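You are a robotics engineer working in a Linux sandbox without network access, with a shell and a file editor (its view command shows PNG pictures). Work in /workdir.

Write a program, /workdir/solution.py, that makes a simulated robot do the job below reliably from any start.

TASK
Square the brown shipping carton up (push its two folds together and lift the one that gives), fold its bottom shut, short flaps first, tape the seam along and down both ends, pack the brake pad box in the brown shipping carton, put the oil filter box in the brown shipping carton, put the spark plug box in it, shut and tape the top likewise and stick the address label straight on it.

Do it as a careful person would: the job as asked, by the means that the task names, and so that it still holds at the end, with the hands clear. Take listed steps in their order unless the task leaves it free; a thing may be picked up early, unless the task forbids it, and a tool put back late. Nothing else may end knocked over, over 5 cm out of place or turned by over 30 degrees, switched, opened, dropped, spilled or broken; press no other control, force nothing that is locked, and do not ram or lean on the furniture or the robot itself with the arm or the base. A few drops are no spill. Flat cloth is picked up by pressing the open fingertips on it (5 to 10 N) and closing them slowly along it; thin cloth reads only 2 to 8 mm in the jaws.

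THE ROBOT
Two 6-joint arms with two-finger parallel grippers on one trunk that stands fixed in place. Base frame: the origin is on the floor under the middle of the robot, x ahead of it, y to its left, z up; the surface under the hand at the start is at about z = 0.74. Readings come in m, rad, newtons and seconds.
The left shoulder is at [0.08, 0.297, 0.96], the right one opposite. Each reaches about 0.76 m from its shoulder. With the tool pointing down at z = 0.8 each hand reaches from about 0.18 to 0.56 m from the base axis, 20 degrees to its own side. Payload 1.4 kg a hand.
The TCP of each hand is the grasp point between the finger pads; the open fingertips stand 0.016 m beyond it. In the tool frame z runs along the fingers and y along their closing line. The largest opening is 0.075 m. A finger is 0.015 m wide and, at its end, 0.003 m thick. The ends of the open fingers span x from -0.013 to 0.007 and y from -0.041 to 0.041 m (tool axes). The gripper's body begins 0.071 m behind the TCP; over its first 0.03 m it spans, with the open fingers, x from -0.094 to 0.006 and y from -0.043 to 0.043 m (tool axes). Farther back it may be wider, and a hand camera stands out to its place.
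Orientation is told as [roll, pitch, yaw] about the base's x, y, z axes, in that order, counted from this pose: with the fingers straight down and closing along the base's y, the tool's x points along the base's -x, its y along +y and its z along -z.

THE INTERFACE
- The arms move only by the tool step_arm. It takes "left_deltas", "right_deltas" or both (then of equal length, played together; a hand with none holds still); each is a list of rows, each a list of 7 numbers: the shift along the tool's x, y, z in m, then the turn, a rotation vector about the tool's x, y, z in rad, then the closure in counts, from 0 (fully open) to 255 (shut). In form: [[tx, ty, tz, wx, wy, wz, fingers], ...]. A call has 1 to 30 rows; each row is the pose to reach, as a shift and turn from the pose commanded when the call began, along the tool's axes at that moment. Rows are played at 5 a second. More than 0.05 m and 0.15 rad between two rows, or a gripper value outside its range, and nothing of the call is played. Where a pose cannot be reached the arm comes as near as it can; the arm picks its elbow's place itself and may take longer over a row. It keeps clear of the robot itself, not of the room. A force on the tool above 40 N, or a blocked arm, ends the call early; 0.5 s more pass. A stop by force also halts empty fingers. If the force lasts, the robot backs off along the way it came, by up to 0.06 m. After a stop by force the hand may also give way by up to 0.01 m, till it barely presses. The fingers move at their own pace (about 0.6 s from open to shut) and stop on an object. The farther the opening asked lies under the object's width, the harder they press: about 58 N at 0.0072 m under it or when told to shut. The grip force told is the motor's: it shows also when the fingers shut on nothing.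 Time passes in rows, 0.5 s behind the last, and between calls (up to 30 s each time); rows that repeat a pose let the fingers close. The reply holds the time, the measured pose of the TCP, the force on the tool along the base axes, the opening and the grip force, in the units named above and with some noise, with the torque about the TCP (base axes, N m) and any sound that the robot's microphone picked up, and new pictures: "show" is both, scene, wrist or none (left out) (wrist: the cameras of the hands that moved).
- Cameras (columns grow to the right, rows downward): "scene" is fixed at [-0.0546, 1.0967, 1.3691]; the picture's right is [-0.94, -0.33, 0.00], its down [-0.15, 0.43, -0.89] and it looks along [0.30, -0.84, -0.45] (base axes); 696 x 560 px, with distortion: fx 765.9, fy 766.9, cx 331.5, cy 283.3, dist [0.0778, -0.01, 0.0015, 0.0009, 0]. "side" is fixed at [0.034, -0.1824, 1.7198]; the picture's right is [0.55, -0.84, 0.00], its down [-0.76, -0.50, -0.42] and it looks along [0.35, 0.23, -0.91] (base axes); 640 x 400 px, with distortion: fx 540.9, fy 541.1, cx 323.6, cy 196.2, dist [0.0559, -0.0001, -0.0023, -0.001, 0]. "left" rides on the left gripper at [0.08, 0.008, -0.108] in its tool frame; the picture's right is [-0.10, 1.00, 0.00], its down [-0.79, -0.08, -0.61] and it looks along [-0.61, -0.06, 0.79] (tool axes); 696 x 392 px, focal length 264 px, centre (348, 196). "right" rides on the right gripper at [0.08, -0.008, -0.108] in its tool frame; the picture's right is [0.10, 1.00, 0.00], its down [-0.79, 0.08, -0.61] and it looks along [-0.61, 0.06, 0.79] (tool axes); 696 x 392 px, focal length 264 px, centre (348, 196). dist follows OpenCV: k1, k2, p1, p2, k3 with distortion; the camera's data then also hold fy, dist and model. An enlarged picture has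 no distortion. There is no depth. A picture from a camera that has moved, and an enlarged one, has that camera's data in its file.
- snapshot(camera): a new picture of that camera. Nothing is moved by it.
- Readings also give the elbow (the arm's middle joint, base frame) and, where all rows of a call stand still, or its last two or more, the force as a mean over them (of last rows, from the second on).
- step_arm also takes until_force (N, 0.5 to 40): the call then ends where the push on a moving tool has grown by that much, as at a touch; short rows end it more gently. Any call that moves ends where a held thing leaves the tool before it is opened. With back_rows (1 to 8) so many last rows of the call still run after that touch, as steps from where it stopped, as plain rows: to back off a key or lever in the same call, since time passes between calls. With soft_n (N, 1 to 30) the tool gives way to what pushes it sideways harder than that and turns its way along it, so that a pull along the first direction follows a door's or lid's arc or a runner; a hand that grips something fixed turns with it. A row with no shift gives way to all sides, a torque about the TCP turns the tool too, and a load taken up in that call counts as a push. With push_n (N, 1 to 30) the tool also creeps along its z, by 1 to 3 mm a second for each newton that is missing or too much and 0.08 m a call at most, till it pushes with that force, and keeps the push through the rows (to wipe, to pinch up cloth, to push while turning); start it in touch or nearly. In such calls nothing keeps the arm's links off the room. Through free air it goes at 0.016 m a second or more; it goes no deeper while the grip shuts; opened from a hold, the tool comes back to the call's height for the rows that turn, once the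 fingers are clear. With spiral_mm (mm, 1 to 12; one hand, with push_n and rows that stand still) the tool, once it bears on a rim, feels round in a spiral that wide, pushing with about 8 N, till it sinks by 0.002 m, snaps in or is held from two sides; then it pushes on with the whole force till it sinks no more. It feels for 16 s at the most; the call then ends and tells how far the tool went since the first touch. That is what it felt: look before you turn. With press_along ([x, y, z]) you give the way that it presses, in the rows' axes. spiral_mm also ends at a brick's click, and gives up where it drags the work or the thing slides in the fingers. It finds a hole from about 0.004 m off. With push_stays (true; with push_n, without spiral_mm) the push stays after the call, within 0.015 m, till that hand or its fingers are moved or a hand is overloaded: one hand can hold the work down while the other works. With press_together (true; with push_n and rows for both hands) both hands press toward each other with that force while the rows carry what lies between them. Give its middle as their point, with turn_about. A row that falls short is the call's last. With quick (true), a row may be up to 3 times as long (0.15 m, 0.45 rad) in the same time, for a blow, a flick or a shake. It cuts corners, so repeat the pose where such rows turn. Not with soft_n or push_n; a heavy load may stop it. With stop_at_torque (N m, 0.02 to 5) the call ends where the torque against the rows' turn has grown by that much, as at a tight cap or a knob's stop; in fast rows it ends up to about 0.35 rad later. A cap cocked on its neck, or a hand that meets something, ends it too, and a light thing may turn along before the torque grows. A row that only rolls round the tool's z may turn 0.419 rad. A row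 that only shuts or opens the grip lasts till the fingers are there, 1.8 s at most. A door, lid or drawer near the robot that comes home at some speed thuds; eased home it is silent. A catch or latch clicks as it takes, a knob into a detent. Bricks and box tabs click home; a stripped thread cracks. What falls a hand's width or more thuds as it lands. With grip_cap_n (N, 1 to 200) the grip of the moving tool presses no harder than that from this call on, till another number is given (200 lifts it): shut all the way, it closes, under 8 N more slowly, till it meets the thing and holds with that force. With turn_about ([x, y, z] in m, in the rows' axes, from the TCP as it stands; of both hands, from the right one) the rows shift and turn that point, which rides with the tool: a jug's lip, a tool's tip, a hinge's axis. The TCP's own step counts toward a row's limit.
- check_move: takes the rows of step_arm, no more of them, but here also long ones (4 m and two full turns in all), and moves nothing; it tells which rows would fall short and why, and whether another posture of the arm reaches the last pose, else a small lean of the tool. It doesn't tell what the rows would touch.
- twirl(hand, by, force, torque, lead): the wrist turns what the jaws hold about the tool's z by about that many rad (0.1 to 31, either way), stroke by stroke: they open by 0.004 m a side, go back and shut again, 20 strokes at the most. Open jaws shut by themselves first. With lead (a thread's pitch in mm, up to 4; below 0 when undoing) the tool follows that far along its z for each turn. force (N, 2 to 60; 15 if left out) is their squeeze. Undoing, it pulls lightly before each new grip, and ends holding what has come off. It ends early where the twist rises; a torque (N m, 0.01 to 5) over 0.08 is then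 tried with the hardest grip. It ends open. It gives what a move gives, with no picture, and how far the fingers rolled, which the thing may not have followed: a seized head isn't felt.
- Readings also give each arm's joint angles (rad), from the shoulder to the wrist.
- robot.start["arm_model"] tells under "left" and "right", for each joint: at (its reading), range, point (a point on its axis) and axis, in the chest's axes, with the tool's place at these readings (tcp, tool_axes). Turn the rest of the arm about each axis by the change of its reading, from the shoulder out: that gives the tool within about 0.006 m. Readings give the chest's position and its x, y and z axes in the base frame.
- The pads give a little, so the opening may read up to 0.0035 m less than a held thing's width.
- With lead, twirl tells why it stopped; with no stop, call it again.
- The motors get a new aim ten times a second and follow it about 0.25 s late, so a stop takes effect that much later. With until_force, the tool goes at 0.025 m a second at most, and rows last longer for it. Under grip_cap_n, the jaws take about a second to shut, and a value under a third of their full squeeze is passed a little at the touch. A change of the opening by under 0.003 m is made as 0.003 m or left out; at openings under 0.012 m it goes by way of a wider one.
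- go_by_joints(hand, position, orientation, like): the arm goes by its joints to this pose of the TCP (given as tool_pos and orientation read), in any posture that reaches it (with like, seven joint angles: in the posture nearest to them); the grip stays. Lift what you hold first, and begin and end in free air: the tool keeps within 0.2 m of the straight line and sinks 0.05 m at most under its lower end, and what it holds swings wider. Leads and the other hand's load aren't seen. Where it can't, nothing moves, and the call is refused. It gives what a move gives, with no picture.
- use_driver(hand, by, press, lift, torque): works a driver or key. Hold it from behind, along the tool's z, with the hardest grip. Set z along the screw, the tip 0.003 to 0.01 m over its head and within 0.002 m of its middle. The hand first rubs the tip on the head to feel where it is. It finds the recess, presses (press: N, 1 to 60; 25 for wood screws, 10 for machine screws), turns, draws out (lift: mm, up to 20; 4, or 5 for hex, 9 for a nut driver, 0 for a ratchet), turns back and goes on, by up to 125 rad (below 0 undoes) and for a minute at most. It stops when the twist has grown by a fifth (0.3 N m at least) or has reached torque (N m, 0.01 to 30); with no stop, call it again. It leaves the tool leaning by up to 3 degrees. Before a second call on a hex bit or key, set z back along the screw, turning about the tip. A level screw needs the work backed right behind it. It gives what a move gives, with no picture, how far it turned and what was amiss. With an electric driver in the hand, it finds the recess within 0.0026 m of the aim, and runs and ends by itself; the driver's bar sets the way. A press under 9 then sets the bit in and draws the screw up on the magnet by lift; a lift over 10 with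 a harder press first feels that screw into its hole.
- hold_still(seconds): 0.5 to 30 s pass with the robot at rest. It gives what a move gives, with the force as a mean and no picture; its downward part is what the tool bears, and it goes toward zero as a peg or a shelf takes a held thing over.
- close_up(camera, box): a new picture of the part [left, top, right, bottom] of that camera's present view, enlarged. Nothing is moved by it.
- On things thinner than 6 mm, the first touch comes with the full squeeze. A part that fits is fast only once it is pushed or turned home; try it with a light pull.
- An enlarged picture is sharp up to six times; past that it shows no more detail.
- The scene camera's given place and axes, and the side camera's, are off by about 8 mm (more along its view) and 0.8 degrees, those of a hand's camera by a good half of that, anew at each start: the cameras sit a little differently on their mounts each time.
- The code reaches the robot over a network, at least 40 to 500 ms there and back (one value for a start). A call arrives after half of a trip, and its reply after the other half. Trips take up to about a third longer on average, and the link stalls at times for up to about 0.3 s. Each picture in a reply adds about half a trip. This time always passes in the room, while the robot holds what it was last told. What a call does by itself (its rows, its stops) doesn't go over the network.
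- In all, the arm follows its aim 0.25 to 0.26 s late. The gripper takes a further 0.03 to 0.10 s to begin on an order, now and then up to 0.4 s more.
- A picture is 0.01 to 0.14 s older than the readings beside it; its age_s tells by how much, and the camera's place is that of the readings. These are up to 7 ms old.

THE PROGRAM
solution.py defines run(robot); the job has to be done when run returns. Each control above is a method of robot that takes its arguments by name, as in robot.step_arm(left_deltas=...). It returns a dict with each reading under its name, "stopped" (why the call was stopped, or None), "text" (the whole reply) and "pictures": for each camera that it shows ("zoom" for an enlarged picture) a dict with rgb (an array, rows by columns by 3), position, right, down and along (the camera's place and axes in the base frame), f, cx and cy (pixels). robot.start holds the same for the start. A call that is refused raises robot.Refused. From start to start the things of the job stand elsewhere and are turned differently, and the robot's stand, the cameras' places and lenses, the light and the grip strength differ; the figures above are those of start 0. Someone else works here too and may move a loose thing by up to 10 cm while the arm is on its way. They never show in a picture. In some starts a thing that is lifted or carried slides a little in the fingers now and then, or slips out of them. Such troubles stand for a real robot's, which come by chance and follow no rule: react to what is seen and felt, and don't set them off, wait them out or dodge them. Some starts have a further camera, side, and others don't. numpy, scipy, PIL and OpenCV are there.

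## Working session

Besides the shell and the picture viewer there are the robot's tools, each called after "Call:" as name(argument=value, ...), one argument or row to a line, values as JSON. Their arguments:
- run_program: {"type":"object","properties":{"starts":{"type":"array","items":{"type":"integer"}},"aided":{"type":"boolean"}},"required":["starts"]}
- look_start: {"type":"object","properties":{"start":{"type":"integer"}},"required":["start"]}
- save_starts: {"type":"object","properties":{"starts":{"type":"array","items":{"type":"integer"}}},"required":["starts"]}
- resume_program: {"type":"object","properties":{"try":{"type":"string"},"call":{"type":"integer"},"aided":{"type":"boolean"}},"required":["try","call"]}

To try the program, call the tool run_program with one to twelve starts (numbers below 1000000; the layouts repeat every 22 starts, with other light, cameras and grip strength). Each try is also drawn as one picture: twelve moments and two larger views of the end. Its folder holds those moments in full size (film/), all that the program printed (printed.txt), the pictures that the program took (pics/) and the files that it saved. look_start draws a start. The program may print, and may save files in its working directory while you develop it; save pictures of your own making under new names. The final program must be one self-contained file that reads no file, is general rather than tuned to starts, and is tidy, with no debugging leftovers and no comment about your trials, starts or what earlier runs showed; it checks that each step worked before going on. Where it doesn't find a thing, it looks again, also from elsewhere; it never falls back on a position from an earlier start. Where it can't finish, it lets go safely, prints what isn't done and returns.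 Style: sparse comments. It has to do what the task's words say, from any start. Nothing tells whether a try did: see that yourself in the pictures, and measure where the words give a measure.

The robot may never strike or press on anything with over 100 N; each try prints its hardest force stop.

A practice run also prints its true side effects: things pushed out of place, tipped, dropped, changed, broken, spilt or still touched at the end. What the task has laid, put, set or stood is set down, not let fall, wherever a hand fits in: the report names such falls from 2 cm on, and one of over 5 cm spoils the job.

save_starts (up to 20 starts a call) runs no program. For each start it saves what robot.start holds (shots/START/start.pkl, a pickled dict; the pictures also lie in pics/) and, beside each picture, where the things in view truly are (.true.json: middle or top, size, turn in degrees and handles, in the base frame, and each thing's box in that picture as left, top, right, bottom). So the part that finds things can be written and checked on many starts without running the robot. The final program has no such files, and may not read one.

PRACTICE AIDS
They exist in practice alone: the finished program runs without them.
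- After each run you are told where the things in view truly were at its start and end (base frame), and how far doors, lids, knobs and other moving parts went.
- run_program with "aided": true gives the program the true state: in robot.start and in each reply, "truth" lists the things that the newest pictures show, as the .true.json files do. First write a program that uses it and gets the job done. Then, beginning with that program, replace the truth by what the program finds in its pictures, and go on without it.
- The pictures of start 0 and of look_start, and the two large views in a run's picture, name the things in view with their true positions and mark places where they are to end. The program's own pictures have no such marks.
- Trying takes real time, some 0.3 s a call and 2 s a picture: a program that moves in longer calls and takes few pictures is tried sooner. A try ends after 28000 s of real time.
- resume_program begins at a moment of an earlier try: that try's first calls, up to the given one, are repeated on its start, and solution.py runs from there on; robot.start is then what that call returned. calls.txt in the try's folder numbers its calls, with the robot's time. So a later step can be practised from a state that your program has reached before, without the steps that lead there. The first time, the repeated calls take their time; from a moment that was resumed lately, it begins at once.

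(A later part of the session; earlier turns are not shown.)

View /tmp/v0.png

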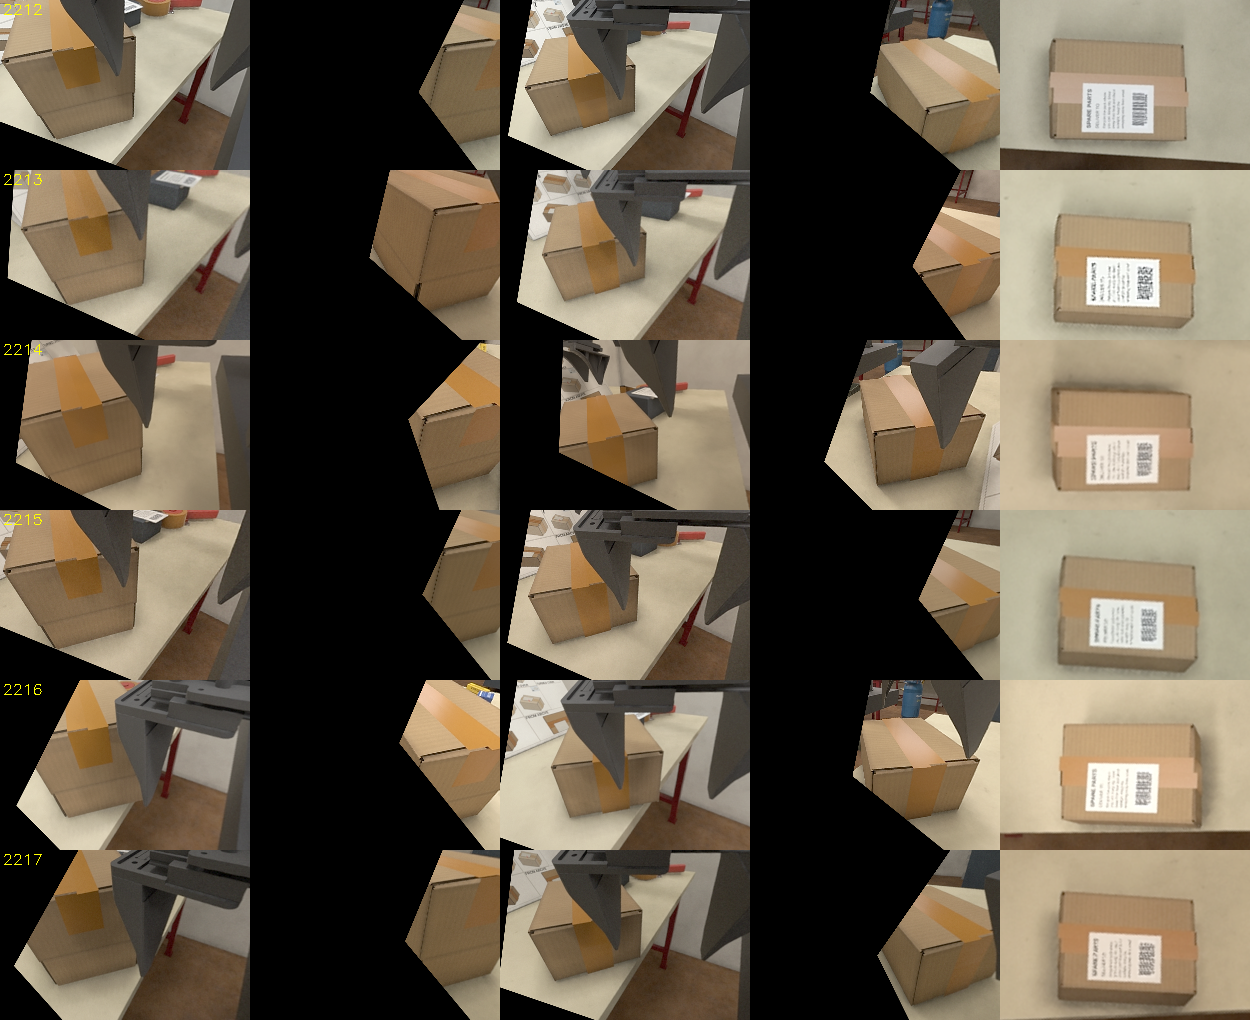

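View /tmp/v1.png

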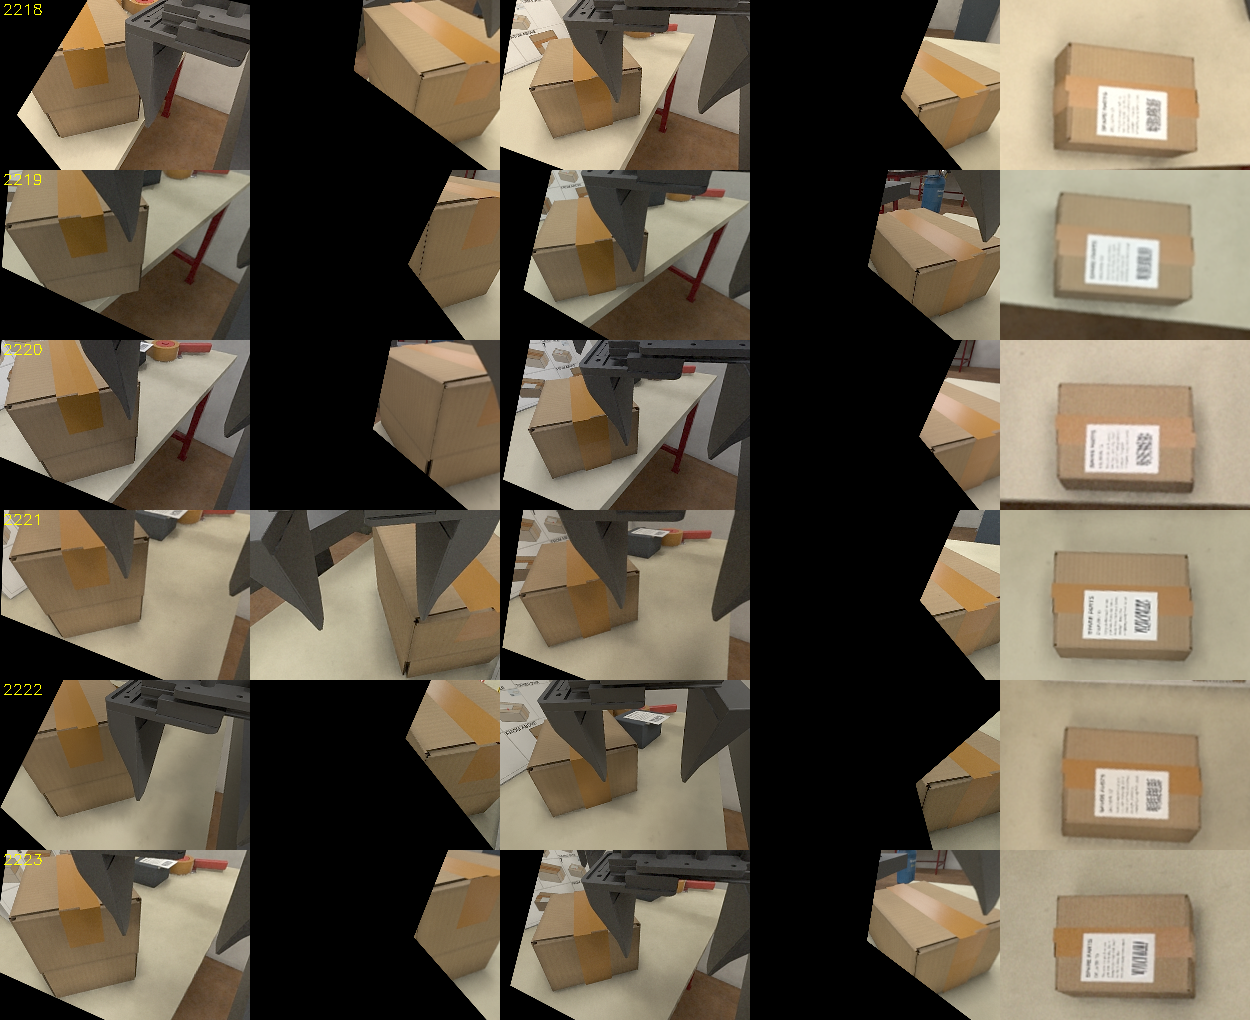

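```bash
cd /workdir && cat dev/verify.py; sed -n 1,125p src/i_fold.py; ls runs/071_start2220 runs/071_start2220/film; sed -n 55,110p runs/070_start47/out.txt | cut -c1-170
```

```text
"""python3 dev/verify.py RUN [starts] -> /tmp/v0.png, v1.png: per try bottom ends (L,R), top ends (L,R), lid."""
import sys, glob, json, os, re
import numpy as np, cv2
W, H = 250, 170
def load(run):
    P = []
    for f in glob.glob(run + '/pics/*.json'):
        m = re.match(r'(\d+)_(\w+)\.json', os.path.basename(f))
        if m: P.append((int(m[1]), m[2], json.load(open(f)), f[:-4] + 'png'))
    return sorted(P, key=lambda p: p[0])
def crop(p, X, r, centre=0):
    c = p[2]; d = np.array(X) - c['position']; z = d / np.linalg.norm(d); f = W / 2 * np.linalg.norm(d) / r
    src = cv2.imread(p[3])
    for k in range(centre + 1):
        x = np.cross(z, (0, 0, 1) if p[1] in ('left', 'right') else (1, 0, 0)); x /= np.linalg.norm(x); V = np.array([x, np.cross(z, x), z])
        M = np.array([[f, 0, W / 2], [0, f, H / 2], [0, 0, 1]]) @ V @ np.array([c['right'], c['down'], c['along']]).T @ np.linalg.inv([[c['f'], 0, c['cx']], [0, c['f'], c['cy']], [0, 0, 1]])
        im = cv2.warpPerspective(src, M, (W, H), flags=cv2.INTER_CUBIC)
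    return (255 * (im / 255.) ** 0.7).astype(np.uint8)
rows = []
runs = [f'runs/{sys.argv[1]}_start{s}' for s in sys.argv[2:]] or sorted(glob.glob(f'runs/{sys.argv[1]}_*'))
for run in runs:
    P = load(run); sets = [(b, a) for a, b in zip(P, P[1:]) if (a[1], b[1]) == ('right', 'left')]; pairs = []
    for before, now in zip(sets, sets[1:]):
        (l0, r0), (l, r) = (np.array([p[2]['position'] for p in s]) for s in (before, now))
        if before[1][2]['along'][0] < 0 and before[1][2]['along'][2] < -0.75 and r0[1] < -0.33 and l0[2] > 1.05 and np.linalg.norm(l - l0) > 0.1 and np.linalg.norm(r - r0) > 0.05:
            pairs.append((*now, np.r_[(l + r)[:2] / 2, 0.77]))
    n = P[-1][0]; tiles = []
    for group in ([p for p in pairs if p[0][0] < 0.68 * n], [p for p in pairs if p[0][0] > 0.68 * n]):
        tiles += [crop(group[-1][k], group[-1][2], 0.27) if group else np.zeros((H, W, 3), np.uint8) for k in (0, 1)]
    best = min([p for p in P if p[1] in ('side', 'scene')][-2:], key=lambda p: p[2]['along'][2])
    tiles.append(crop(best, (0.41, 0.02, 0.83), 0.2))
    row = np.hstack(tiles); cv2.putText(row, run[-4:], (2, 14), 0, 0.5, (0, 255, 255), 1); rows.append(row)
    print(run[-4:], [p[0][0] for p in pairs], n, end='; ')
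for k in range(0, len(rows), 6): cv2.imwrite(f'/tmp/v{k // 6}.png', np.vstack(rows[k:k + 6]))


# ---------------------------------------------------------------- squaring and folding

class Folder(Worker):
    # How far above the fold's hinge the fingertips aim: too high, they ride over it; too low, they slip off it later.
    bite = 0.0012

    @staticmethod
    def on_fold(B, angle):
        """The right hand with its fingertips on the fold between the right and back walls, at this wall angle."""
        R = rx(rad(np.interp(deg(angle), (0, 90, 150), (28, 35, 15)))) @ down(0, rad(15))
        return B @ tip_at(vec(0, -LENGTH / 2 - WIDTH * math.cos(angle), BOARD + WIDTH * math.sin(angle)), R, TIP + (0, 0.003, 0))

    @staticmethod
    def backstop(B):
        return B @ tip_at(vec(0, LENGTH / 2 + 0.014, 0), rx(rad(-28)) @ down(0, rad(15)))

    def bend(self, B, start, end, along, backstop=False, speed=0.07, steer=STILL):
        """Carries the fold along its arc, bearing on the right wall toward its hinge."""
        wall = B[:3, :3] @ vec(0, -math.cos(end), math.sin(end))
        across = B[:3, :3] @ vec(0, math.sin(end), math.cos(end))
        push = {"right": -along * wall + (3.5 * min(1.0, end) if end > start else 0) * across + steer}
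        if backstop:
            push["left"] = -0.8 * (push["right"] @ B[:3, 1]) * B[:3, 1] - 3 * UP
        angles = np.linspace(start, end, 2 + int(abs(end - start) / 0.15))[1:]
        return self.body.move(right=[self.on_fold(B, a) for a in angles], push=push, speed=speed)

    def expect_walls(self, B, angle):
        middle = apply(B, (0, -WIDTH / 2 * math.cos(angle), 0))
        self.carton.T, self.carton.angle = pose((*middle[:2], TABLE + BOARD + WIDTH / 2 * math.sin(angle)), B[:3, :3]), angle

    def hook_fold(self, start):
        """Sets the left fingertips behind the left fold and the right ones into the right fold; returns the floor frame as felt."""
        body, B = self.body, self.carton.floor()
        y, stop, low = B[:3, 1], self.backstop(B), start < rad(13)
        inward, across = y * math.cos(start) - UP * math.sin(start), y * math.sin(start) + UP * math.cos(start)
        beside = shifted(self.on_fold(B, start), -0.016 * inward)
        probe = shifted(self.on_fold(B, FLAT), -0.016 * y) if low else beside
        self.approach("carton", shifted(stop, 0.035 * UP), shifted(probe, 0.03 * UP), grip=FISTS)
        body.move(shifted(stop, 0.018 * UP), shifted(probe, 0.01 * UP), speed=0.05)
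        for side in SIDES[:1 + low]:
            body.touch(side, -0.03 * UP)
            if body.arm[side].tip[2] > TABLE + 0.009:
                raise Failed(f"the {side} hand does not get down to the table")
        lift = low * (body.right.tip[2] - TABLE - 0.0031) * UP + (self.bite + 0.001 * (start > FLAT)) * across
        B = shifted(B, (apply(inv(B), body.left.tip)[1] - 0.003 - LENGTH / 2) * y + lift)
        hook = self.on_fold(B, start)
        body.move(right=[shifted(beside, lift), shifted(hook, -0.013 * inward)], push={"left": -3 * UP}, speed=0.03, hold=1)
        body.settle("right", tolerance=0.002, along=across)
        body.move(right=shifted(hook, -0.002 * inward), speed=0.03)
        body.move(right=shifted(hook, -0.007 * inward), speed=0.03, hold=1)
        body.settle("right", tolerance=0.001, along=across, tries=5)
        self.check(f'hooked start={deg(start):.1f} bite={self.bite:.4f} lift={lift.round(4)} miss={(body.right.tip - apply(body.right.aim, TIP)) @ across:.4f}')
        return B

    def open_carton(self):
        """Pushes the two folds together, lifts the right one and bends the walls past upright, so that they spring back to square."""
        body, start = self.body, self.carton.angle if self.carton.angle > rad(2.8) else FLAT
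        B = self.hook_fold(start)
        angle, aim, force, steer, y = start, start, 8.0, STILL, B[:3, 1]
        for _ in range(16):
            self.bend(B, angle, aim, force, True, 0.03 + 0.06 * angle, steer)
            fold = apply(inv(B), apply(body.right.pose, TIP + (0, 0.003, 0))) - (0, -LENGTH / 2, BOARD)
            angle, reach = math.atan2(fold[2], -fold[1]), np.linalg.norm(fold[1:]) - WIDTH
            self.check(f'open f={force:.0f} aim={deg(aim):.0f} angle={deg(angle):.1f} reach={reach:.3f} left={(body.left.tip - apply(body.left.aim, TIP)) @ y:.3f} st={steer.round(1)}')
            if reach < -0.022 or angle > max(rad(55), start + rad(5)):
                break
            # Under this load the wrist gives way sideways and down, unless it is steered against.
            lag, wall = apply(body.right.aim, TIP) - body.right.tip, UP * math.sin(angle) - y * math.cos(angle)
            steer = np.clip(0.7 * steer + 120 * (lag - (lag @ wall) * wall), -7, 7)
            aim = min(max(aim, 1.5 * angle - start / 2) + rad(1.5), angle + rad(11.5))
            force = min(force + 3.5, 30) if angle < rad(15) or reach > 0.004 else max(force - 4, 12)
        if angle < rad(55) or abs(reach) > 0.012:
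            self.lose_fold(B, start, aim)
        aslant = turned(body.left.aim, body.left.tip, -rad(9) * B[:3, 0])
        body.move(left=aslant)
        self.bend(B, angle, rad(97), 11, True)
        self.check('raised')
        if body.right.miss(UP) > 0.015:
            self.lose_fold(B, start, rad(97))
        body.move(left=[shifted(aslant, 0.02 * y + 0.02 * UP), shifted(self.backstop(B), 0.17 * y + 0.16 * UP)], push={"left": STILL}, speed=0.2)
        self.check('upright')
        self.bend(B, rad(97), rad(115), 9)
        self.check('half')
        if body.right.miss(UP) > 0.015:
            self.lose_fold(shifted(B, 0.08 * y), start, rad(97))
        self.bend(B, rad(115), rad(140), 5, speed=0.05)
        body.move(right=body.right.aim, hold=2)
        self.check('bent')
        self.bend(B, rad(140), rad(90), 2, speed=0.1)
        body.move(right=shifted(body.right.aim, 0.04 * UP - 0.02 * y), push={"right": STILL})
        self.expect_walls(B, math.pi / 2)
        self.check('free')

    def lose_fold(self, B, start, reached):
        """Takes the hands out of the way of the walls as they spring back, and learns from how far the fingers got."""
        body, y = self.body, B[:3, 1]
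        out = -LENGTH / 2 - WIDTH - 0.02 - apply(inv(B), apply(body.right.aim, TIP))[1]
        body.move(shifted(body.left.aim, 0.02 * y + 0.01 * UP), shifted(body.right.aim, -0.02 * y), push=SLACK, speed=0.05)
        body.move(shifted(body.left.aim, 0.03 * UP), shifted(body.right.aim, (out + 0.02) * y + 0.025 * UP), speed=0.08)
        self.bite += 0.001 if reached > start + rad(8) else -0.0015
        self.expect_walls(B, max(start, rad(np.interp(deg(reached), (15, 50, 97), (2, 20, 58)))))
        raise Failed("the fingers have slipped off the fold")

    @staticmethod
    def on_short_flap(L, side, angle, face=1, radius=0.055):
        """Fingertips on a short flap's outer face, or with a face of -1 on its inner one."""
        s, degrees = SIGN[side], deg(angle)
        roll = np.interp(degrees, (-50, 0, 100, 140), (40, 20, 20, 3)) if face > 0 else np.interp(degrees, (-50, 0), (10, 2))
        inward, outward = vec(0, -s * math.sin(angle), math.cos(angle)), vec(0, s * math.cos(angle), math.sin(angle))
        point = vec(np.interp(degrees, (80, 115), (-0.026, -0.034)), s * (LENGTH + BOARD) / 2, HINGE[side]) + radius * inward + face * (BOARD / 2 + 0.002) * outward
        return L @ tip_at(point, rx(-s * rad(roll)) @ down(0, rad(np.interp(degrees, (90, 130), (15, 0)))))

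    def sweep(self, L, start, end, face=1, **args):
        angles = np.radians(np.linspace(start, end, 2 + int(abs(end - start) / 15)))
        self.body.move(**{side: [self.on_short_flap(L, side, a, face) for a in angles] for side in SIDES}, **args)

    def fold_short(self, deepest):
        """Both hands fold the short flaps in, past level by as much as they will spring back."""
        body, L = self.body, self.carton.level()
        start = min(*self.carton.short_flaps(), 80)
        self.approach("carton", **{side: self.on_short_flap(L, side, rad(start - 22)) for side in SIDES}, grip=FISTS)
        self.sweep(L, start - 15, 90, speed=0.07)
        self.sweep(L, 90, deepest, speed=0.06)
runs/071_start2220:
calls.txt
film
film.png
pics
printed.txt
solution.py

runs/071_start2220/film:
00_0s.png
01_193s.png
02_586s.png
03_805s.png
04_929s.png
05_1072s.png
06_1213s.png
07_1278s.png
08_1401s.png
09_1430s.png
10_1521s.png
11_1580s.png
see 18 #161 carton 0.88 0 2 0 0 0 0 0 0 0 0 0 0 0 1s
see 19 #166 carton 0.85 0 1 0 0 0 0 0 0 0 0 0 0 0 1s
see 20 #176 carton 0.90 0 2 0 0 0 0 0 0 0 0 0 0 0 1s
MARK 02_slide 176 t 265.3
see 21 #181 carton 0.80 1 -1 0 0 0 0 0 0 0 0 0 0 0 1s
#188 hooked start=2.0 bite=0.0012 lift=[-0.      0.      0.0001] miss=0.0004 le=[1 1 0] re=[-1  1  0]: th=2  c=[449 -51 746] yaw=9 turn=-0 tilt=0 FL=[1 1 4] FR=[-3  0 -1]
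#189 open f=8 aim=2 angle=2.3 reach=-0.006 left=-0.000 st=[0. 0. 0.] le=[0 0 0] re=[-3  5  0]: th=2  c=[448 -44 746] yaw=8 turn=-0 tilt=0 FL=[1 6 3] FR=[ 7 -7 -2]
#190 open f=12 aim=4 angle=3.1 reach=-0.007 left=-0.000 st=[ 0.3  0.  -0.1] le=[0 0 0] re=[-6  6 -3]: th=2  c=[447 -44 747] yaw=8 turn=0 tilt=-0 FL=[-1  9  4] FR=[  5 -11
#191 open f=15 aim=5 angle=5.4 reach=-0.007 left=-0.001 st=[0.8 0.1 0.2] le=[ 0 -1  1] re=[-6  6 -1]: th=2  c=[447 -44 750] yaw=8 turn=-0 tilt=-1 FL=[-3 11  4] FR=[  3 -1
#192 open f=18 aim=9 angle=9.1 reach=-0.007 left=-0.001 st=[1.1 0.2 0.2] le=[ 0 -1  0] re=[1 7 0]: th=2  c=[450 -43 755] yaw=9 turn=-0 tilt=-3 FL=[-2 15  4] FR=[  4 -15  
#193 open f=22 aim=14 angle=12.8 reach=-0.007 left=-0.001 st=[ 0.6  0.1 -0. ] le=[ 0 -1  0] re=[ 0  6 -5]: th=2  c=[448 -42 759] yaw=9 turn=-0 tilt=-4 FL=[-3 17  5] FR=[ 
#194 open f=26 aim=20 angle=18.0 reach=-0.009 left=-0.001 st=[0.3 0.1 0.4] le=[-1 -1  0] re=[-3  7 -7]: th=16  c=[446 -40 765] yaw=8 turn=0 tilt=0 FL=[-4 19  4] FR=[  4 -
#195 open f=22 aim=28 angle=27.5 reach=-0.007 left=-0.001 st=[0.4 0.3 0.8] le=[ 0 -1  0] re=[-4  6 -3]: th=26  c=[446 -36 776] yaw=8 turn=-0 tilt=-0 FL=[-2 16  4] FR=[  4
#196 open f=18 aim=39 angle=38.3 reach=-0.005 left=-0.001 st=[0.7 0.3 0.5] le=[ 0 -1  1] re=[-4  2 -5]: th=36  c=[445 -29 788] yaw=8 turn=-0 tilt=0 FL=[-3 13  3] FR=[  2 
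#197 open f=14 aim=50 angle=51.4 reach=-0.002 left=-0.000 st=[0.9 0.4 0.6] le=[0 0 1] re=[-3  4  1]: th=50  c=[443 -18 801] yaw=8 turn=-0 tilt=0 FL=[0 9 2] FR=[  1 -10   
#198 open f=12 aim=63 angle=66.0 reach=0.000 left=-0.000 st=[ 1.  -0.   0.1] le=[0 0 0] re=[-4  6  3]: th=65  c=[441  -2 812] yaw=8 turn=-0 tilt=0 FL=[0 7 3] FR=[ 2 -7  8
#200 raised le=[0 1 0] re=[ -9 -11 -31]: th=94  c=[435  33 820] yaw=8 turn=-0 tilt=1 FL=[1 3 7] FR=[ 0 -2  2]
trying to square the carton: the fingers have slipped off the fold
see 22 #209 carton 0.85 0 1 0 0 0 0 0 0 0 0 0 0 0 2s
MARK 03_bring 209 t 316.9
see 23 #215 carton 0.81 0 1 0 0 0 0 0 0 0 0 0 0 0 1s
see 24 #226 carton 0.84 0 2 0 0 0 0 0 0 0 0 0 0 0 1s
MARK 04_slide 226 t 342.7
see 25 #233 carton 0.74 1 0 0 0 0 0 0 0 0 0 0 0 0 2s
#240 hooked start=5.4 bite=0.0022 lift=[-0.      0.0003  0.0002] miss=0.0002 le=[0 0 0] re=[0 0 0]: th=7  c=[457 -46 752] yaw=9 turn=0 tilt=-0 FL=[2 1 4] FR=[-2  1  3]
#241 open f=8 aim=5 angle=5.3 reach=-0.006 left=-0.000 st=[0. 0. 0.] le=[-1 -1  0] re=[-3  5 -1]: th=6  c=[456 -38 752] yaw=8 turn=-0 tilt=-0 FL=[-3  7  4] FR=[ 6 -8  1]
#242 open f=12 aim=7 angle=5.5 reach=-0.008 left=-0.001 st=[0.3 0.1 0.1] le=[-1 -1  0] re=[-4  6 -4]: th=6  c=[456 -38 752] yaw=8 turn=0 tilt=0 FL=[-2 10  4] FR=[  3 -10 
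#243 open f=15 aim=8 angle=7.6 reach=-0.008 left=-0.001 st=[0.6 0.1 0.5] le=[-1 -1  0] re=[-4  7 -3]: th=8  c=[455 -38 754] yaw=8 turn=-0 tilt=-0 FL=[-2 12  4] FR=[  2 -1
#244 open f=18 aim=10 angle=10.2 reach=-0.008 left=-0.001 st=[0.8 0.2 0.6] le=[-1 -1 -1] re=[-3  7 -2]: th=11  c=[456 -37 758] yaw=8 turn=-0 tilt=0 FL=[-2 14  4] FR=[  2 
#245 open f=22 aim=14 angle=15.2 reach=-0.008 left=-0.000 st=[0.8 0.2 0.4] le=[-1 -1 -1] re=[-2  8  0]: th=16  c=[455 -35 764] yaw=8 turn=-0 tilt=0 FL=[-1 16  4] FR=[  3 
#246 open f=18 aim=22 angle=23.0 reach=-0.007 left=-0.001 st=[ 0.7  0.1 -0. ] le=[-1 -1  0] re=[-3  7  0]: th=23  c=[455 -32 773] yaw=9 turn=-0 tilt=0 FL=[-2 14  4] FR=[ 
#247 open f=14 aim=33 angle=46.4 reach=-0.036 left=-0.022 st=[ 0.8 -0.1 -0.4] le=[ -3 -22   6] re=[-25  41  -1]: th=62  c=[448 -25 813] yaw=9 turn=0 tilt=2 FL=[-2  2  1] 
trying to square the carton: the fingers have slipped off the fold
see 26 #256 carton 0.86 0 1 0 0 0 -1 0 0 0 0 0 0 0 2s
MARK 05_bring 256 t 388.2
MARK 06_slide 256 t 388.2
see 27 #261 carton 0.76 0 0 0 0 0 -1 0 0 0 0 0 0 0 1s
#268 hooked start=20.6 bite=0.0032 lift=[-0.0002  0.0015  0.0039] miss=0.0003 le=[1 0 0] re=[-1  0  0]: th=19  c=[453 -39 767] yaw=8 turn=0 tilt=-0 FL=[1 2 5] FR=[-5  1  
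#269 open f=8 aim=21 angle=24.7 reach=-0.027 left=-0.011 st=[0. 0. 0.] le=[ -4 -11   2] re=[-20  25  -2]: th=18  c=[453 -43 767] yaw=9 turn=-0 tilt=-0 FL=[-2  1  2] FR=[0
trying to square the carton: the fingers have slipped off the fold
see 28 #278 carton 0.86 0 1 0 0 0 -1 0 0 0 0 0 0 0 1s
MARK 07_bring 278 t 419.2
MARK 08_slide 278 t 419.2
see 29 #285 carton 0.81 0 0 0 0 0 -1 0 0 0 0 0 0 0 1s
#293 hooked start=18.3 bite=0.0017 lift=[-0.0001  0.0008  0.0026] miss=-0.0006 le=[0 0 0] re=[-1  0 -1]: th=18  c=[451 -35 767] yaw=9 turn=-0 tilt=-0 FL=[1 1 2] FR=[ 3  0
#294 open f=8 aim=18 angle=18.6 reach=-0.005 left=-0.001 st=[0. 0. 0.] le=[ 0 -1  0] re=[-5  4 -1]: th=18  c=[450 -29 767] yaw=8 turn=0 tilt=0 FL=[0 5 2] FR=[ 6 -8  1]
#295 open f=12 aim=20 angle=21.0 reach=-0.005 left=-0.001 st=[ 0.6  0.1 -0.1] le=[-1 -1  0] re=[-5  5  0]: th=20  c=[450 -28 769] yaw=8 turn=0 tilt=-0 FL=[-1  7  3] FR=[ 
#296 open f=12 aim=24 angle=24.1 reach=-0.005 left=-0.001 st=[ 1.   0.1 -0.3] le=[-1 -1  0] re=[-5  4 -1]: th=23  c=[449 -27 773] yaw=8 turn=-0 tilt=0 FL=[-1  8  1] FR=[ 
#297 open f=12 aim=28 angle=30.0 reach=-0.005 left=-0.001 st=[ 1.2  0.1 -0.3] le=[-1 -1  0] re=[-4  5  1]: th=29  c=[449 -23 780] yaw=8 turn=0 tilt=0 FL=[0 9 2] FR=[ 0 -9
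#298 open f=12 aim=37 angle=38.3 reach=-0.004 left=-0.001 st=[ 1.3 -0.1 -0.6] le=[-1 -2  0] re=[-3  4 -1]: th=37  c=[449 -17 789] yaw=9 turn=-0 tilt=0 FL=[-2  8  2] FR=[ 
#299 open f=12 aim=50 angle=51.3 reach=-0.002 left=-0.002 st=[ 1.2 -0.2 -0.7] le=[-1 -2  0] re=[-3  4  1]: th=50  c=[448  -6 802] yaw=9 turn=0 tilt=0 FL=[0 8 4] FR=[ 0 -8
#300 open f=12 aim=63 angle=65.0 reach=-0.001 left=-0.002 st=[ 1.2 -0.5 -0.8] le=[-1 -2  0] re=[-3  5  1]: th=64  c=[446   8 812] yaw=9 turn=0 tilt=0 FL=[-1  6  3] FR=[ 0
#302 raised le=[-1  0 -1] re=[-4  8  0]: th=100  c=[439  53 819] yaw=9 turn=0 tilt=1 FL=[2 2 6] FR=[-5 -3 10]
#303 upright le=[ 6 -2  1] re=[-4  8  0]: th=100  c=[438  54 817] yaw=9 turn=0 tilt=-0 FL=[ 0  0 -2] FR=[-5 -3 11]
#304 half le=[-2 -3  1] re=[-10   7  -2]: th=119  c=[435  76 809] yaw=9 turn=0 tilt=-0 FL=[-1 -2 -3] FR=[-3  0  7]
#306 bent le=[-2 -3  1] re=[ -1 -20  12]: th=135  c=[439  78 796] yaw=10 turn=0 tilt=-0 FL=[-1 -1 -3] FR=[-3 -5 12]
```

View /workdir/runs/071_start2220/film.png

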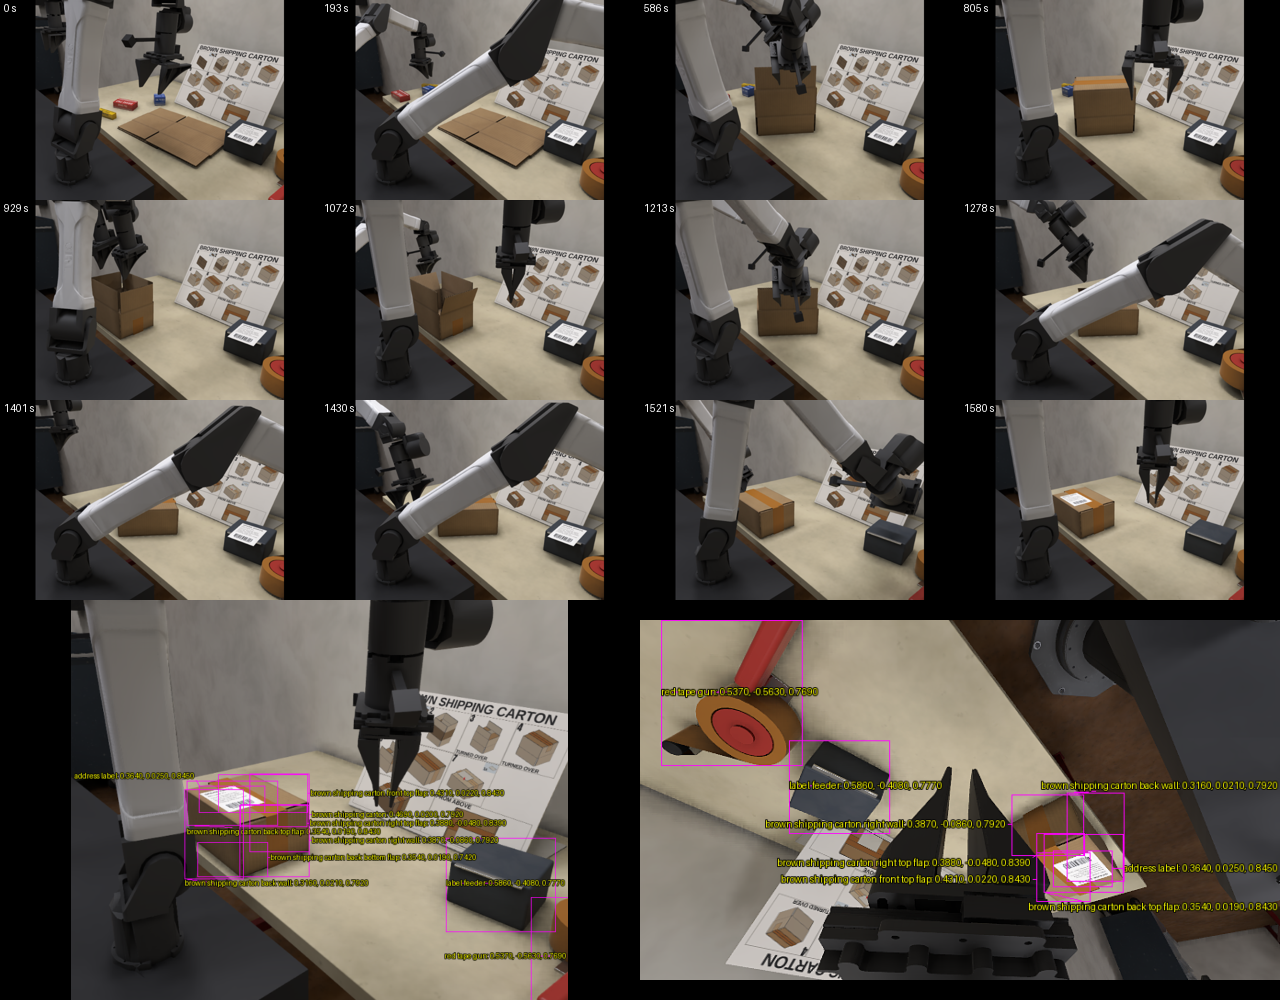

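```bash
cd /workdir; cat src/l_label.py; sed -n 150,420p runs/071_start2220/calls.txt | grep -v snapshot | cut -c1-150 | head -20
```

```text
# ---------------------------------------------------------------- the label

class Labeller(Worker):
    THIRD, PINCHED = LABEL[0] / 3, 0.024
    SPOT = pose((-0.024, 0.004, LID), rz(rad(90)))

    @staticmethod
    def pointing(pitch):
        """The hand pointing ahead and down with one finger over the other."""
        return axes(vec(math.cos(pitch), 0, -math.sin(pitch)), y=UP)

    @staticmethod
    def openings(pitch):
        return max(0.035, 0.027 / math.cos(pitch)) * vec(1, 1, 1, 1, 0.5, 0, 0, 0)

    def taking(self, pitch):
        """Poses in front of the label's free end, round it, bending it up with the lower finger as the jaws shut, and away with it."""
        R, crease = self.pointing(pitch), vec(-0.026 - self.THIRD / 2, 0, FEEDER[2])
        ends = [crease + self.THIRD * vec(-math.cos(a), 0, math.sin(a)) for a in np.linspace(0, pitch, 4)]
        ends = [*(ends[0] - [(0.025, 0, -0.02), (0.025, 0, 0.005), (0.001, 0, 0.005)]), *ends[1:], *(ends[-1] + [(-0.02, 0, 0.04), (-0.02, 0, 0.12)])]
        return [self.eyes.pose("feeder") @ tip_at(end + R @ vec(0, opening / 2, self.THIRD - self.PINCHED), R)
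                for end, opening in zip(ends, self.openings(pitch))]

    def laying(self, M, pitch):
        """Poses that land the label's hanging end and then lay it flat round the middle of the frame."""
        R = self.pointing(pitch)
        points = [vec(LABEL[0] / 2 - 2 * self.THIRD * math.cos(a), 0, 2 * self.THIRD * math.sin(a)) - self.PINCHED * R[:, 2]
                  for a in np.linspace(pitch + rad(17), 0, 5)]
        return [M @ tip_at(p, R) for p in [points[0] + 0.03 * UP] + points]

    def seen_on(self, T, half):
        """The points of a level rectangle that look like the label, in its frame, and their share of the label's area."""
        points = np.mgrid[-half[0]:half[0]:0.003, -half[1]:half[1]:0.003, 0:1].reshape(3, -1).T
        shown = self.eyes.showing(apply(T, points), "white")
        print('label seen', (shown > 0.5).sum() * 0.003 ** 2 / LABEL[:2].prod(), shown.mask.mean())  # dev
        return points[shown.filled(0) > 0.5], (shown.filled(0) > 0.5).sum() * 0.003 ** 2 / LABEL[:2].prod()

    def on_lid(self):
        return self.seen_on(shifted(self.carton.level(), LID * UP), (WIDTH / 2, LENGTH / 2))

    def stuck(self):
        return not self.body.right.load and self.on_lid()[1] > 0.3

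    def inspect(self):
        _, sides, turn = cv2.minAreaRect(self.on_lid()[0][:, :2].astype(np.float32))
        print('label at', self.on_lid()[0].mean(0), np.round(sides, 3), round(wrap(turn, 90), 1))  # dev
        if abs(wrap(turn, 90)) > 10:
            raise Failed("the label lies askew")

    def take(self):
        body = self.body
        pitch, merit = body.best("right", np.radians([30, 38, 46, 54, 62, 68]), self.taking, lambda _: 0.5, ignore=("feeder",), width=0.045)
        print('label', deg(pitch), merit)  # dev
        openings = self.openings(pitch)
        self.approach("feeder", right=self.taking(pitch)[0], grip={"right": openings[0]})
        poses = self.taking(pitch)
        for T in poses[1:3]:
            body.move(right=T, speed=0.03, hold=1)
            body.settle("right", tolerance=0.002)
        for T, opening in zip(poses[3:6], openings[3:]):
            body.move(right=T, grip={"right": opening}, speed=0.04, hold=1 if opening else 4)
        body.right.load, body.right.carried = "label", np.array([(0, -0.015, 0.07, 0.045)])
        body.move(right=poses[6:], speed=0.05)
        self.eyes.snap()

    def stick(self):
        body = self.body
        if not body.right.load:
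            self.take()
        if self.seen_on(self.eyes.pose("feeder") @ pose((-0.0265, 0, FEEDER[2])), LABEL / 2)[1] > 0.85:
            body.right.let_go()
            raise Failed("the label is still on the feeder")
        M = self.carton.level() @ self.SPOT
        pitch, merit = body.best("right", np.radians([38, 30, 46]), lambda pitch: self.laying(M, pitch), ignore=("carton",), width=0.012)
        print('lay', deg(pitch), merit)  # dev
        self.approach("carton", right=self.laying(M, pitch)[0])
        M = self.carton.level() @ self.SPOT
        lowering = self.laying(M, pitch)
        body.move(right=lowering, speed=0.03, hold=1)
        body.right.let_go()
        self.check('laid')
        spots = [apply(M, (k * self.THIRD, side * 0.018, 0)) for k in (0, 1, -1) for side in (1, -1)]
        options = [leaning(down(rad(yaw), rad(pitch)), M[:3, 0], rad(lean)) for lean in (20, 0, 35) for yaw in (-40, -90, 0) for pitch in (15, 35)]
        R, merit = body.best("left", options, lambda R: [tip_at(p + 0.02 * UP, R) for p in spots[:4]], ignore=("carton",), width=0, alone=False)
        print('press', merit)  # dev
        body.go(left=tip_at(spots[0] + 0.03 * UP, R), grip={"left": SHUT})
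        for k, spot in enumerate(spots):
            body.move(left=tip_at(spot + 0.015 * UP, R))
            body.move(left=tip_at(spot, R), push={"left": -6 * UP}, speed=0.03, hold=2)
            if k == 1:
                body.grip("right", 0.012)
                body.move(right=shifted(body.right.aim, -0.035 * M[:3, 0] + 0.005 * UP), speed=0.03)
                body.move(right=shifted(body.right.aim, -0.05 * M[:3, 0] + 0.06 * UP))
            body.move(left=tip_at(spot + 0.015 * UP, R), push={"left": STILL})
        self.check('stuck')
        body.rest()
154 240.5 s step_arm
155 242.5 s step_arm
156 244.9 s step_arm
157 246.9 s step_arm
158 248.3 s step_arm
159 249.6 s step_arm
160 250.8 s step_arm
161 251.8 s step_arm
162 252.8 s step_arm
163 253.9 s step_arm
164 255.1 s step_arm
165 256.5 s step_arm
166 258.1 s step_arm
167 259.8 s step_arm
168 261.3 s step_arm
169 262.8 s step_arm
170 264.0 s step_arm
171 266.5 s step_arm
172 268.0 s step_arm
173 271.0 s step_arm
```

```bash
cd /workdir && grep -n '#\|"""' solution.py | cut -c1-190; grep -n "achieve(" -A1 src/*.py | grep -o "achieve(.*\|lambda failures.*" | cut -c1-200
```

```text
103:    """Fingers down, turned by yaw; a positive pitch lifts them away from the camera's side."""
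116:    """The earliest option whose worst merit is about the best, and that merit."""
131:# ---------------------------------------------------------------- kinematics
146:    """Shoulder, elbow, wrist and hand joints, the hand joint's axis and the tool's pose, for rows of joint angles."""
172:    """Joint angles for a tool pose, and how far (rad) they stay inside the arm's limits."""
193:    """How the TCP shifts and turns with each joint."""
199:# Readings are off by joint offsets, a shift and a tilt of the base, and the sag of shoulder and wrist; least so at the hub.
207:    """The base's displacement and the joints' offsets that stand between these readings and the true pose."""
223:    """The pose, leant toward the shoulder just enough for the wrist to reach it."""
229:# ---------------------------------------------------------------- shapes and free paths
256:    """The tool pose whose fingertips meet, at this point, a surface that lies across the way."""
264:    """Centres and radii of balls that cover the arm and the balls that ride with the tool."""
296:    """Joint waypoints round the obstacles; room gives the distance to each of them for rows of joint angles."""
350:# ---------------------------------------------------------------- moving the soft arms
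368:    """One arm's readings and aim; commands lead the aim by the joints' friction and by their give under load."""
453:        """Makes the arm's commanded pose known by sending it, by its joints, to where it is; returns that pose."""
466:        """A function that gives the arm's distance to each obstacle for rows of joint angles."""
479:        """How well poses suit the arm: 1 with ample room and reach, below 0 where they are impossible."""
487:        """The earliest of the options whose poses suit the arm about best."""
493:        """Plays aims row by row; returns False if a touch that was asked for ended them."""
523:            # Open fingers that come off a surface count as having lost it; then, as after a short row, the other rows still apply.
537:        """Straight moves through poses, for one hand or for both in step."""
551:        """Moves by at most the way until the hand meets something; tells whether it did."""
556:        # A hand that its load keeps off the commanded pose would spring there on letting go.
564:        """Works off what the joints' friction has left between the aim and the hand."""
574:        """Takes one hand or both through free air to their poses; fingers shut before the way and open after it."""
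590:        """Eases the hand off whatever it is near, step by step along the way that gains the most room."""
605:        """Paths to play one after the other; an arm that is in the way draws back first."""
638:        """Plays joint paths, the slower the nearer they pass by something."""
651:# ---------------------------------------------------------------- the things
666:# The gun's frame: origin under the handle's middle, x toward the roller, z up while it lies on its plate.
677:    """Frame: origin in the middle of the walls, x toward the top, y toward the left wall, z toward the back wall."""
688:        """The frame in the middle with y toward the left wall and z up."""
692:        """The frame on the table under the middle of the lying carton's front wall."""
697:        """Its quarter turns from lying on the front wall."""
710:        """The wall whose flap this hand folds: the left hand takes the far one."""
717:        """The centre of mass in the level frame."""
722:        """Boxes of the walls and flaps; their x runs toward the top or the flap's edge, their z points outward."""
756:# ---------------------------------------------------------------- fitting models to pictures
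758:# Colours are log ratios of red and blue to green, and log brightness. Hues count from the table's: middle, and spread by shade.
790:    """Depth, part and face normal that each ray meets first."""
808:    """Numbers to be estimated, with what is believed of them beforehand."""
819:    """Prisms whose frames follow from its numbers; the first three of these are x, y and yaw."""
829:        """The share of its visible edges that the last fit found; with few of them in view, rather the doubt."""
835:    """A picture without distortion; where gives the camera's pose from the unknowns, balls stand for the robot."""
893:        """The colour of the parts in each cell of the picture, -1 beside them, and roughly their depth."""
906:        """How far the cells that the parts would fill, where no screen hides them, are of their colour."""
916:        """How much each pixel looks like each of the colours."""
931:        """Points on the parts' visible edges: part, place, picture normal, and the colours inside and outside."""
959:        """Where the picture shows the parts' edges: part, model point, picture normal, found pixel and confidence."""
982:    """The table's colour to one camera: the one that is common in its pictures along with the card's and the leaflet's."""
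995:    """How frames shift and turn, about the base's origin, with each of the numbers that give them."""
1002:    """Adjusts the free unknowns until the things' edges lie on the pictures'."""
1045:    """A function that tells how much of its colour the thing's silhouettes cover at given numbers."""
1055:    """From the best of the seeds, the numbers that score highest."""
1071:# ---------------------------------------------------------------- models of the things
1090:    """The carton by x, y, yaw, the walls' angle, its quarter turns and the flaps' angles."""
1101:    """Search steps for the carton's numbers; folded flaps brace its walls, and only loose flaps can have moved."""
1106:    """What else a failed step may have left of a carton with these numbers: turned on, or with its walls at another angle."""
1113:    """The gun in the jaws, where it can pivot about their closing line more easily than move otherwise."""
1118:    """The table's origin is the middle of its front edge, the leaflet's that of its board's foot."""
1132:# ---------------------------------------------------------------- looking
1136:# Where the left hand looks from: place, and yaw, pitch and roll in degrees. The right hand mirrors it.
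1170:            # Tape counts as card; card counts for less in front of the leaflet, which has pictures of cartons.
1175:        """Narrows down a hand camera's mount by where its pictures show the open fingertips."""
1210:        """Finds all the things, and with them how the cameras sit and how far the arms' readings are off."""
1232:        """Places all over the table where the pictures show the colour of the thing's first part."""
1259:        # Beside the table, walls and the robot are as grey as the leaflet and the feeder.
1271:        """Looks for a thing in the last pictures: where it is expected, where it last was, and all over the table."""
1290:        """Finds a thing anew, if need be from elsewhere, and any other that is no longer where it was."""
1308:        """Hand poses that put its camera at the point with the target in view, beside or between the fingers."""
1317:        """Hands the things' places on as obstacles for the arms."""
1328:        """Names the flaps at the upper end whose angles are to be looked for anew."""
1341:        """The hand's pose in the frame of the gun, which may have pivoted in the jaws."""
1352:        """What each of the last pictures shows at these points, masked where they are hidden or their face is seen edge-on."""
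1364:        """How much each point looks of this colour, in the mean of the pictures that show it."""
1369:# ---------------------------------------------------------------- moving the carton
1377:    """The orientation with the hand leant over toward a level direction."""
1390:        """Takes the hands to where their work on a thing begins, and makes sure that it is still there."""
1401:        """Lowers the open fingers round a thing."""
1425:        """Pinches the carton between both hands along the y of a frame and leads that along the legs; tells whether it held."""
1461:        """Turns the carton's near side up; what the wrists cannot turn of that is done by tipping it on its far edge."""
1485:        """Carries the carton by its ends or its sides to the spot, or as far toward it as the hands reach."""
1502:        """Presses the carton flat and drags it under both hands' fingertips until its floor frame is the target."""
1525:# ---------------------------------------------------------------- squaring and folding
1528:    # How far above the fold's hinge the fingertips aim: too high, they ride over it; too low, they slip off it later.
1533:        """The right hand with its fingertips on the fold between the right and back walls, at this wall angle."""
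1542:        """Carries the fold along its arc, bearing on the right wall toward its hinge."""
1556:        """Sets the left fingertips behind the left fold and the right ones into the right fold; returns the floor frame as felt."""
1579:        """Pushes the two folds together, lifts the right one and bends the walls past upright, so that they spring back to square."""
1589:            # Under this load the wrist gives way sideways and down, unless it is steered against.
1612:        """Takes the hands out of the way of the walls as they spring back, and learns from how far the fingers got."""
1623:        """Fingertips on a short flap's outer face, or with a face of -1 on its inner one."""
1635:        """Both hands fold the short flaps in, past level by as much as they will spring back."""
1654:        """Bends the short flaps outward to make room for a hand."""
1667:        """One hand folds the long flap on its side. The other backs the carton on the opposite flap or, once that is folded, astride its hinge."""
1728:# ---------------------------------------------------------------- taping
1735:    # The roller's way: along the seam, over the lid, the handle's lean in degrees, and the push ahead and down.
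1742:    # The blade clears the wall at a lean of over 42 degrees, and bites at less.
1749:        """The gun upright over the seam, with its roller here and its handle leaning ahead by the tilt."""
1774:        """Lays the gun down, by a low way if it is low already; if it has pivoted in the jaws, the table levels it."""
1795:        """Moves the gun over the table; if it is in the hand already, it only goes back to where it lay."""
1822:        """Leads the roller along the way; a left hand that holds the carton bears against its push."""
1832:        """Where the left fingertips can press the carton on the table, clear of the gun's way down the far end."""
1860:        """Rolls up the near end, harder each time until the tape is heard to unwind."""
1902:        """Looks whether tape, which is redder than card or else glares, runs along the seam and so far down both ends."""
1929:# ---------------------------------------------------------------- the goods
1932:    # Where each box goes: across and along the carton, the hand's pitch in degrees, and the grip's offset from its middle.
1933:    # The two long boxes are set against the end walls, so that neither comes to lie on the other.
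1939:        """Tool poses that take a box across its width, in its frame on the table."""
1947:        """How far a box at this pose keeps from the zones."""
1962:        """How well the left hand could take the box here to pack it; with a spot, once the open carton stands there."""
1970:        """Takes a box; with a skew, the closing jaws turn it by that much."""
1990:        """Lowers the box until it stands, lets go and draws the fingers out."""
1999:        """The grasp, skew and the earliest of the goals with which a hand moves a box best, and their merit."""
2027:        """Whether the box has left the table and the hand, and the last pictures show its colour in the carton."""
2034:        """The left hand with a box at this height over the carton's floor, and by this share of the way out to its side."""
2052:# ---------------------------------------------------------------- the label
2060:        """The hand pointing ahead and down with one finger over the other."""
2068:        """Poses in front of the label's free end, round it, bending it up with the lower finger as the jaws shut, and away with it."""
2076:        """Poses that land the label's hanging end and then lay it flat round the middle of the frame."""
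2083:        """The points of a level rectangle that look like the label, in its frame, and their share of the label's area."""
2143:# ---------------------------------------------------------------- the job
2157:        """How far the points stay inside the table's edges."""
2197:        """Chooses where the carton is squared, turned and taped, and where the gun lies ready to hand."""
2211:        """Poses for a box, the best first: of good merit, well clear of all else, and leaving room for the boxes that wait."""
2225:        """Moves boxes out of the zones and to where the left hand can pack them from; the right hand passes far ones on."""
2246:        """Where the left hand will be when it turns the carton that stands on this spot."""
2258:        """Acts until a look shows that the step is done; the act is told how often it has failed."""
2372:        """Sets down what the hands hold and takes them clear."""
achieve("bring the goods to hand", lambda: not misplaced(), act, 9)
achieve(self, what, done, act, tries=3):
achieve("move the tape gun", lambda: not self.body.right.load and near(self.eyes.pose("gun"), goal, 0.02, 0.15),
achieve("slide the flat carton", lambda: near(self.carton.floor(), self.flat_spot, 0.03, 0.15)
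achieve("square the carton", lambda: self.carton.angle > rad(74), act, 7)
achieve("turn the carton", lambda: self.carton.turns() == turns, act, 6)
achieve("place the carton", lambda: near(on_table(carton_numbers(self.carton)), spot, 0.022 * slack, 0.11 * slack),
lambda failures: self.mover.place(spot, failures in (2, 4)), 6)
achieve(what, done, act, 4)
achieve("tape the seam", lambda: self.carton.upper_end() in self.taped, act, 5)
achieve(f"pack the {name}", lambda: self.packer.inside(name), act)
achieve("stick the label on", self.labeller.stuck, lambda _: self.labeller.stick())
```

```bash
cd /workdir && for r in runs/06[2-9]_* runs/07*_*; do f=$r/out.txt; [ -f $f ] || f=$r/printed.txt; grep -h "^trying to\|^Stopped" $f | sed 's/stopped in row [0-9]* //; s/; the commanded.*//; s/ at [0-9]* N.*//' | cut -c1-110 | sort | uniq -c | awk '{n=$1; $1=""; print "x" n, $0}'; done | sort | uniq -c | sort -k3
```

```text
      1 x1  Stopped: could not pack the brake pad box. Not done: pack the goods, fold the top shut, tape the top, put the
      1 x1  Stopped: could not pack the spark plug box. Not done: pack the goods, fold the top shut, tape the top, put the
      1 x1  Stopped: could not place the carton. Not done: stick the label on.
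      2 x2  trying to bring the goods to hand: (left hand): the held thing left the tool
     13 x1  trying to bring the goods to hand: (left hand): the held thing left the tool
      2 x1  trying to bring the goods to hand: the jaws missed the spark plug box
      1 x1  trying to move the tape gun: (right hand): the force on the tool passed its limit
      2 x1  trying to move the tape gun: (right hand): the held thing left the tool
      1 x1  trying to pack the brake pad box: (left hand): the held thing left the tool
      1 x1  trying to pack the oil filter box: (left hand): the held thing left the tool
      2 x1  trying to pack the oil filter box: the jaws missed the oil filter box
      3 x1  trying to pack the spark plug box: (left hand): the held thing left the tool
      1 x3  trying to pack the spark plug box: the jaws missed the spark plug box
      1 x5  trying to place the carton: no free path for the arms
      1 x1  trying to square the carton: (left hand): the force on the tool passed its limit
      5 x1  trying to square the carton: (right hand): the force on the tool passed its limit
      1 x4  trying to square the carton: the fingers have slipped off the fold
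      1 x7  trying to square the carton: the fingers have slipped off the fold
      2 x3  trying to square the carton: the fingers have slipped off the fold
     10 x1  trying to square the carton: the fingers have slipped off the fold
      4 x1  trying to tape the seam: (right hand): the held thing left the tool
      1 x2  trying to tape the seam: the tape does not run all the way
      2 x1  trying to tape the seam: the tape does not run all the way
```

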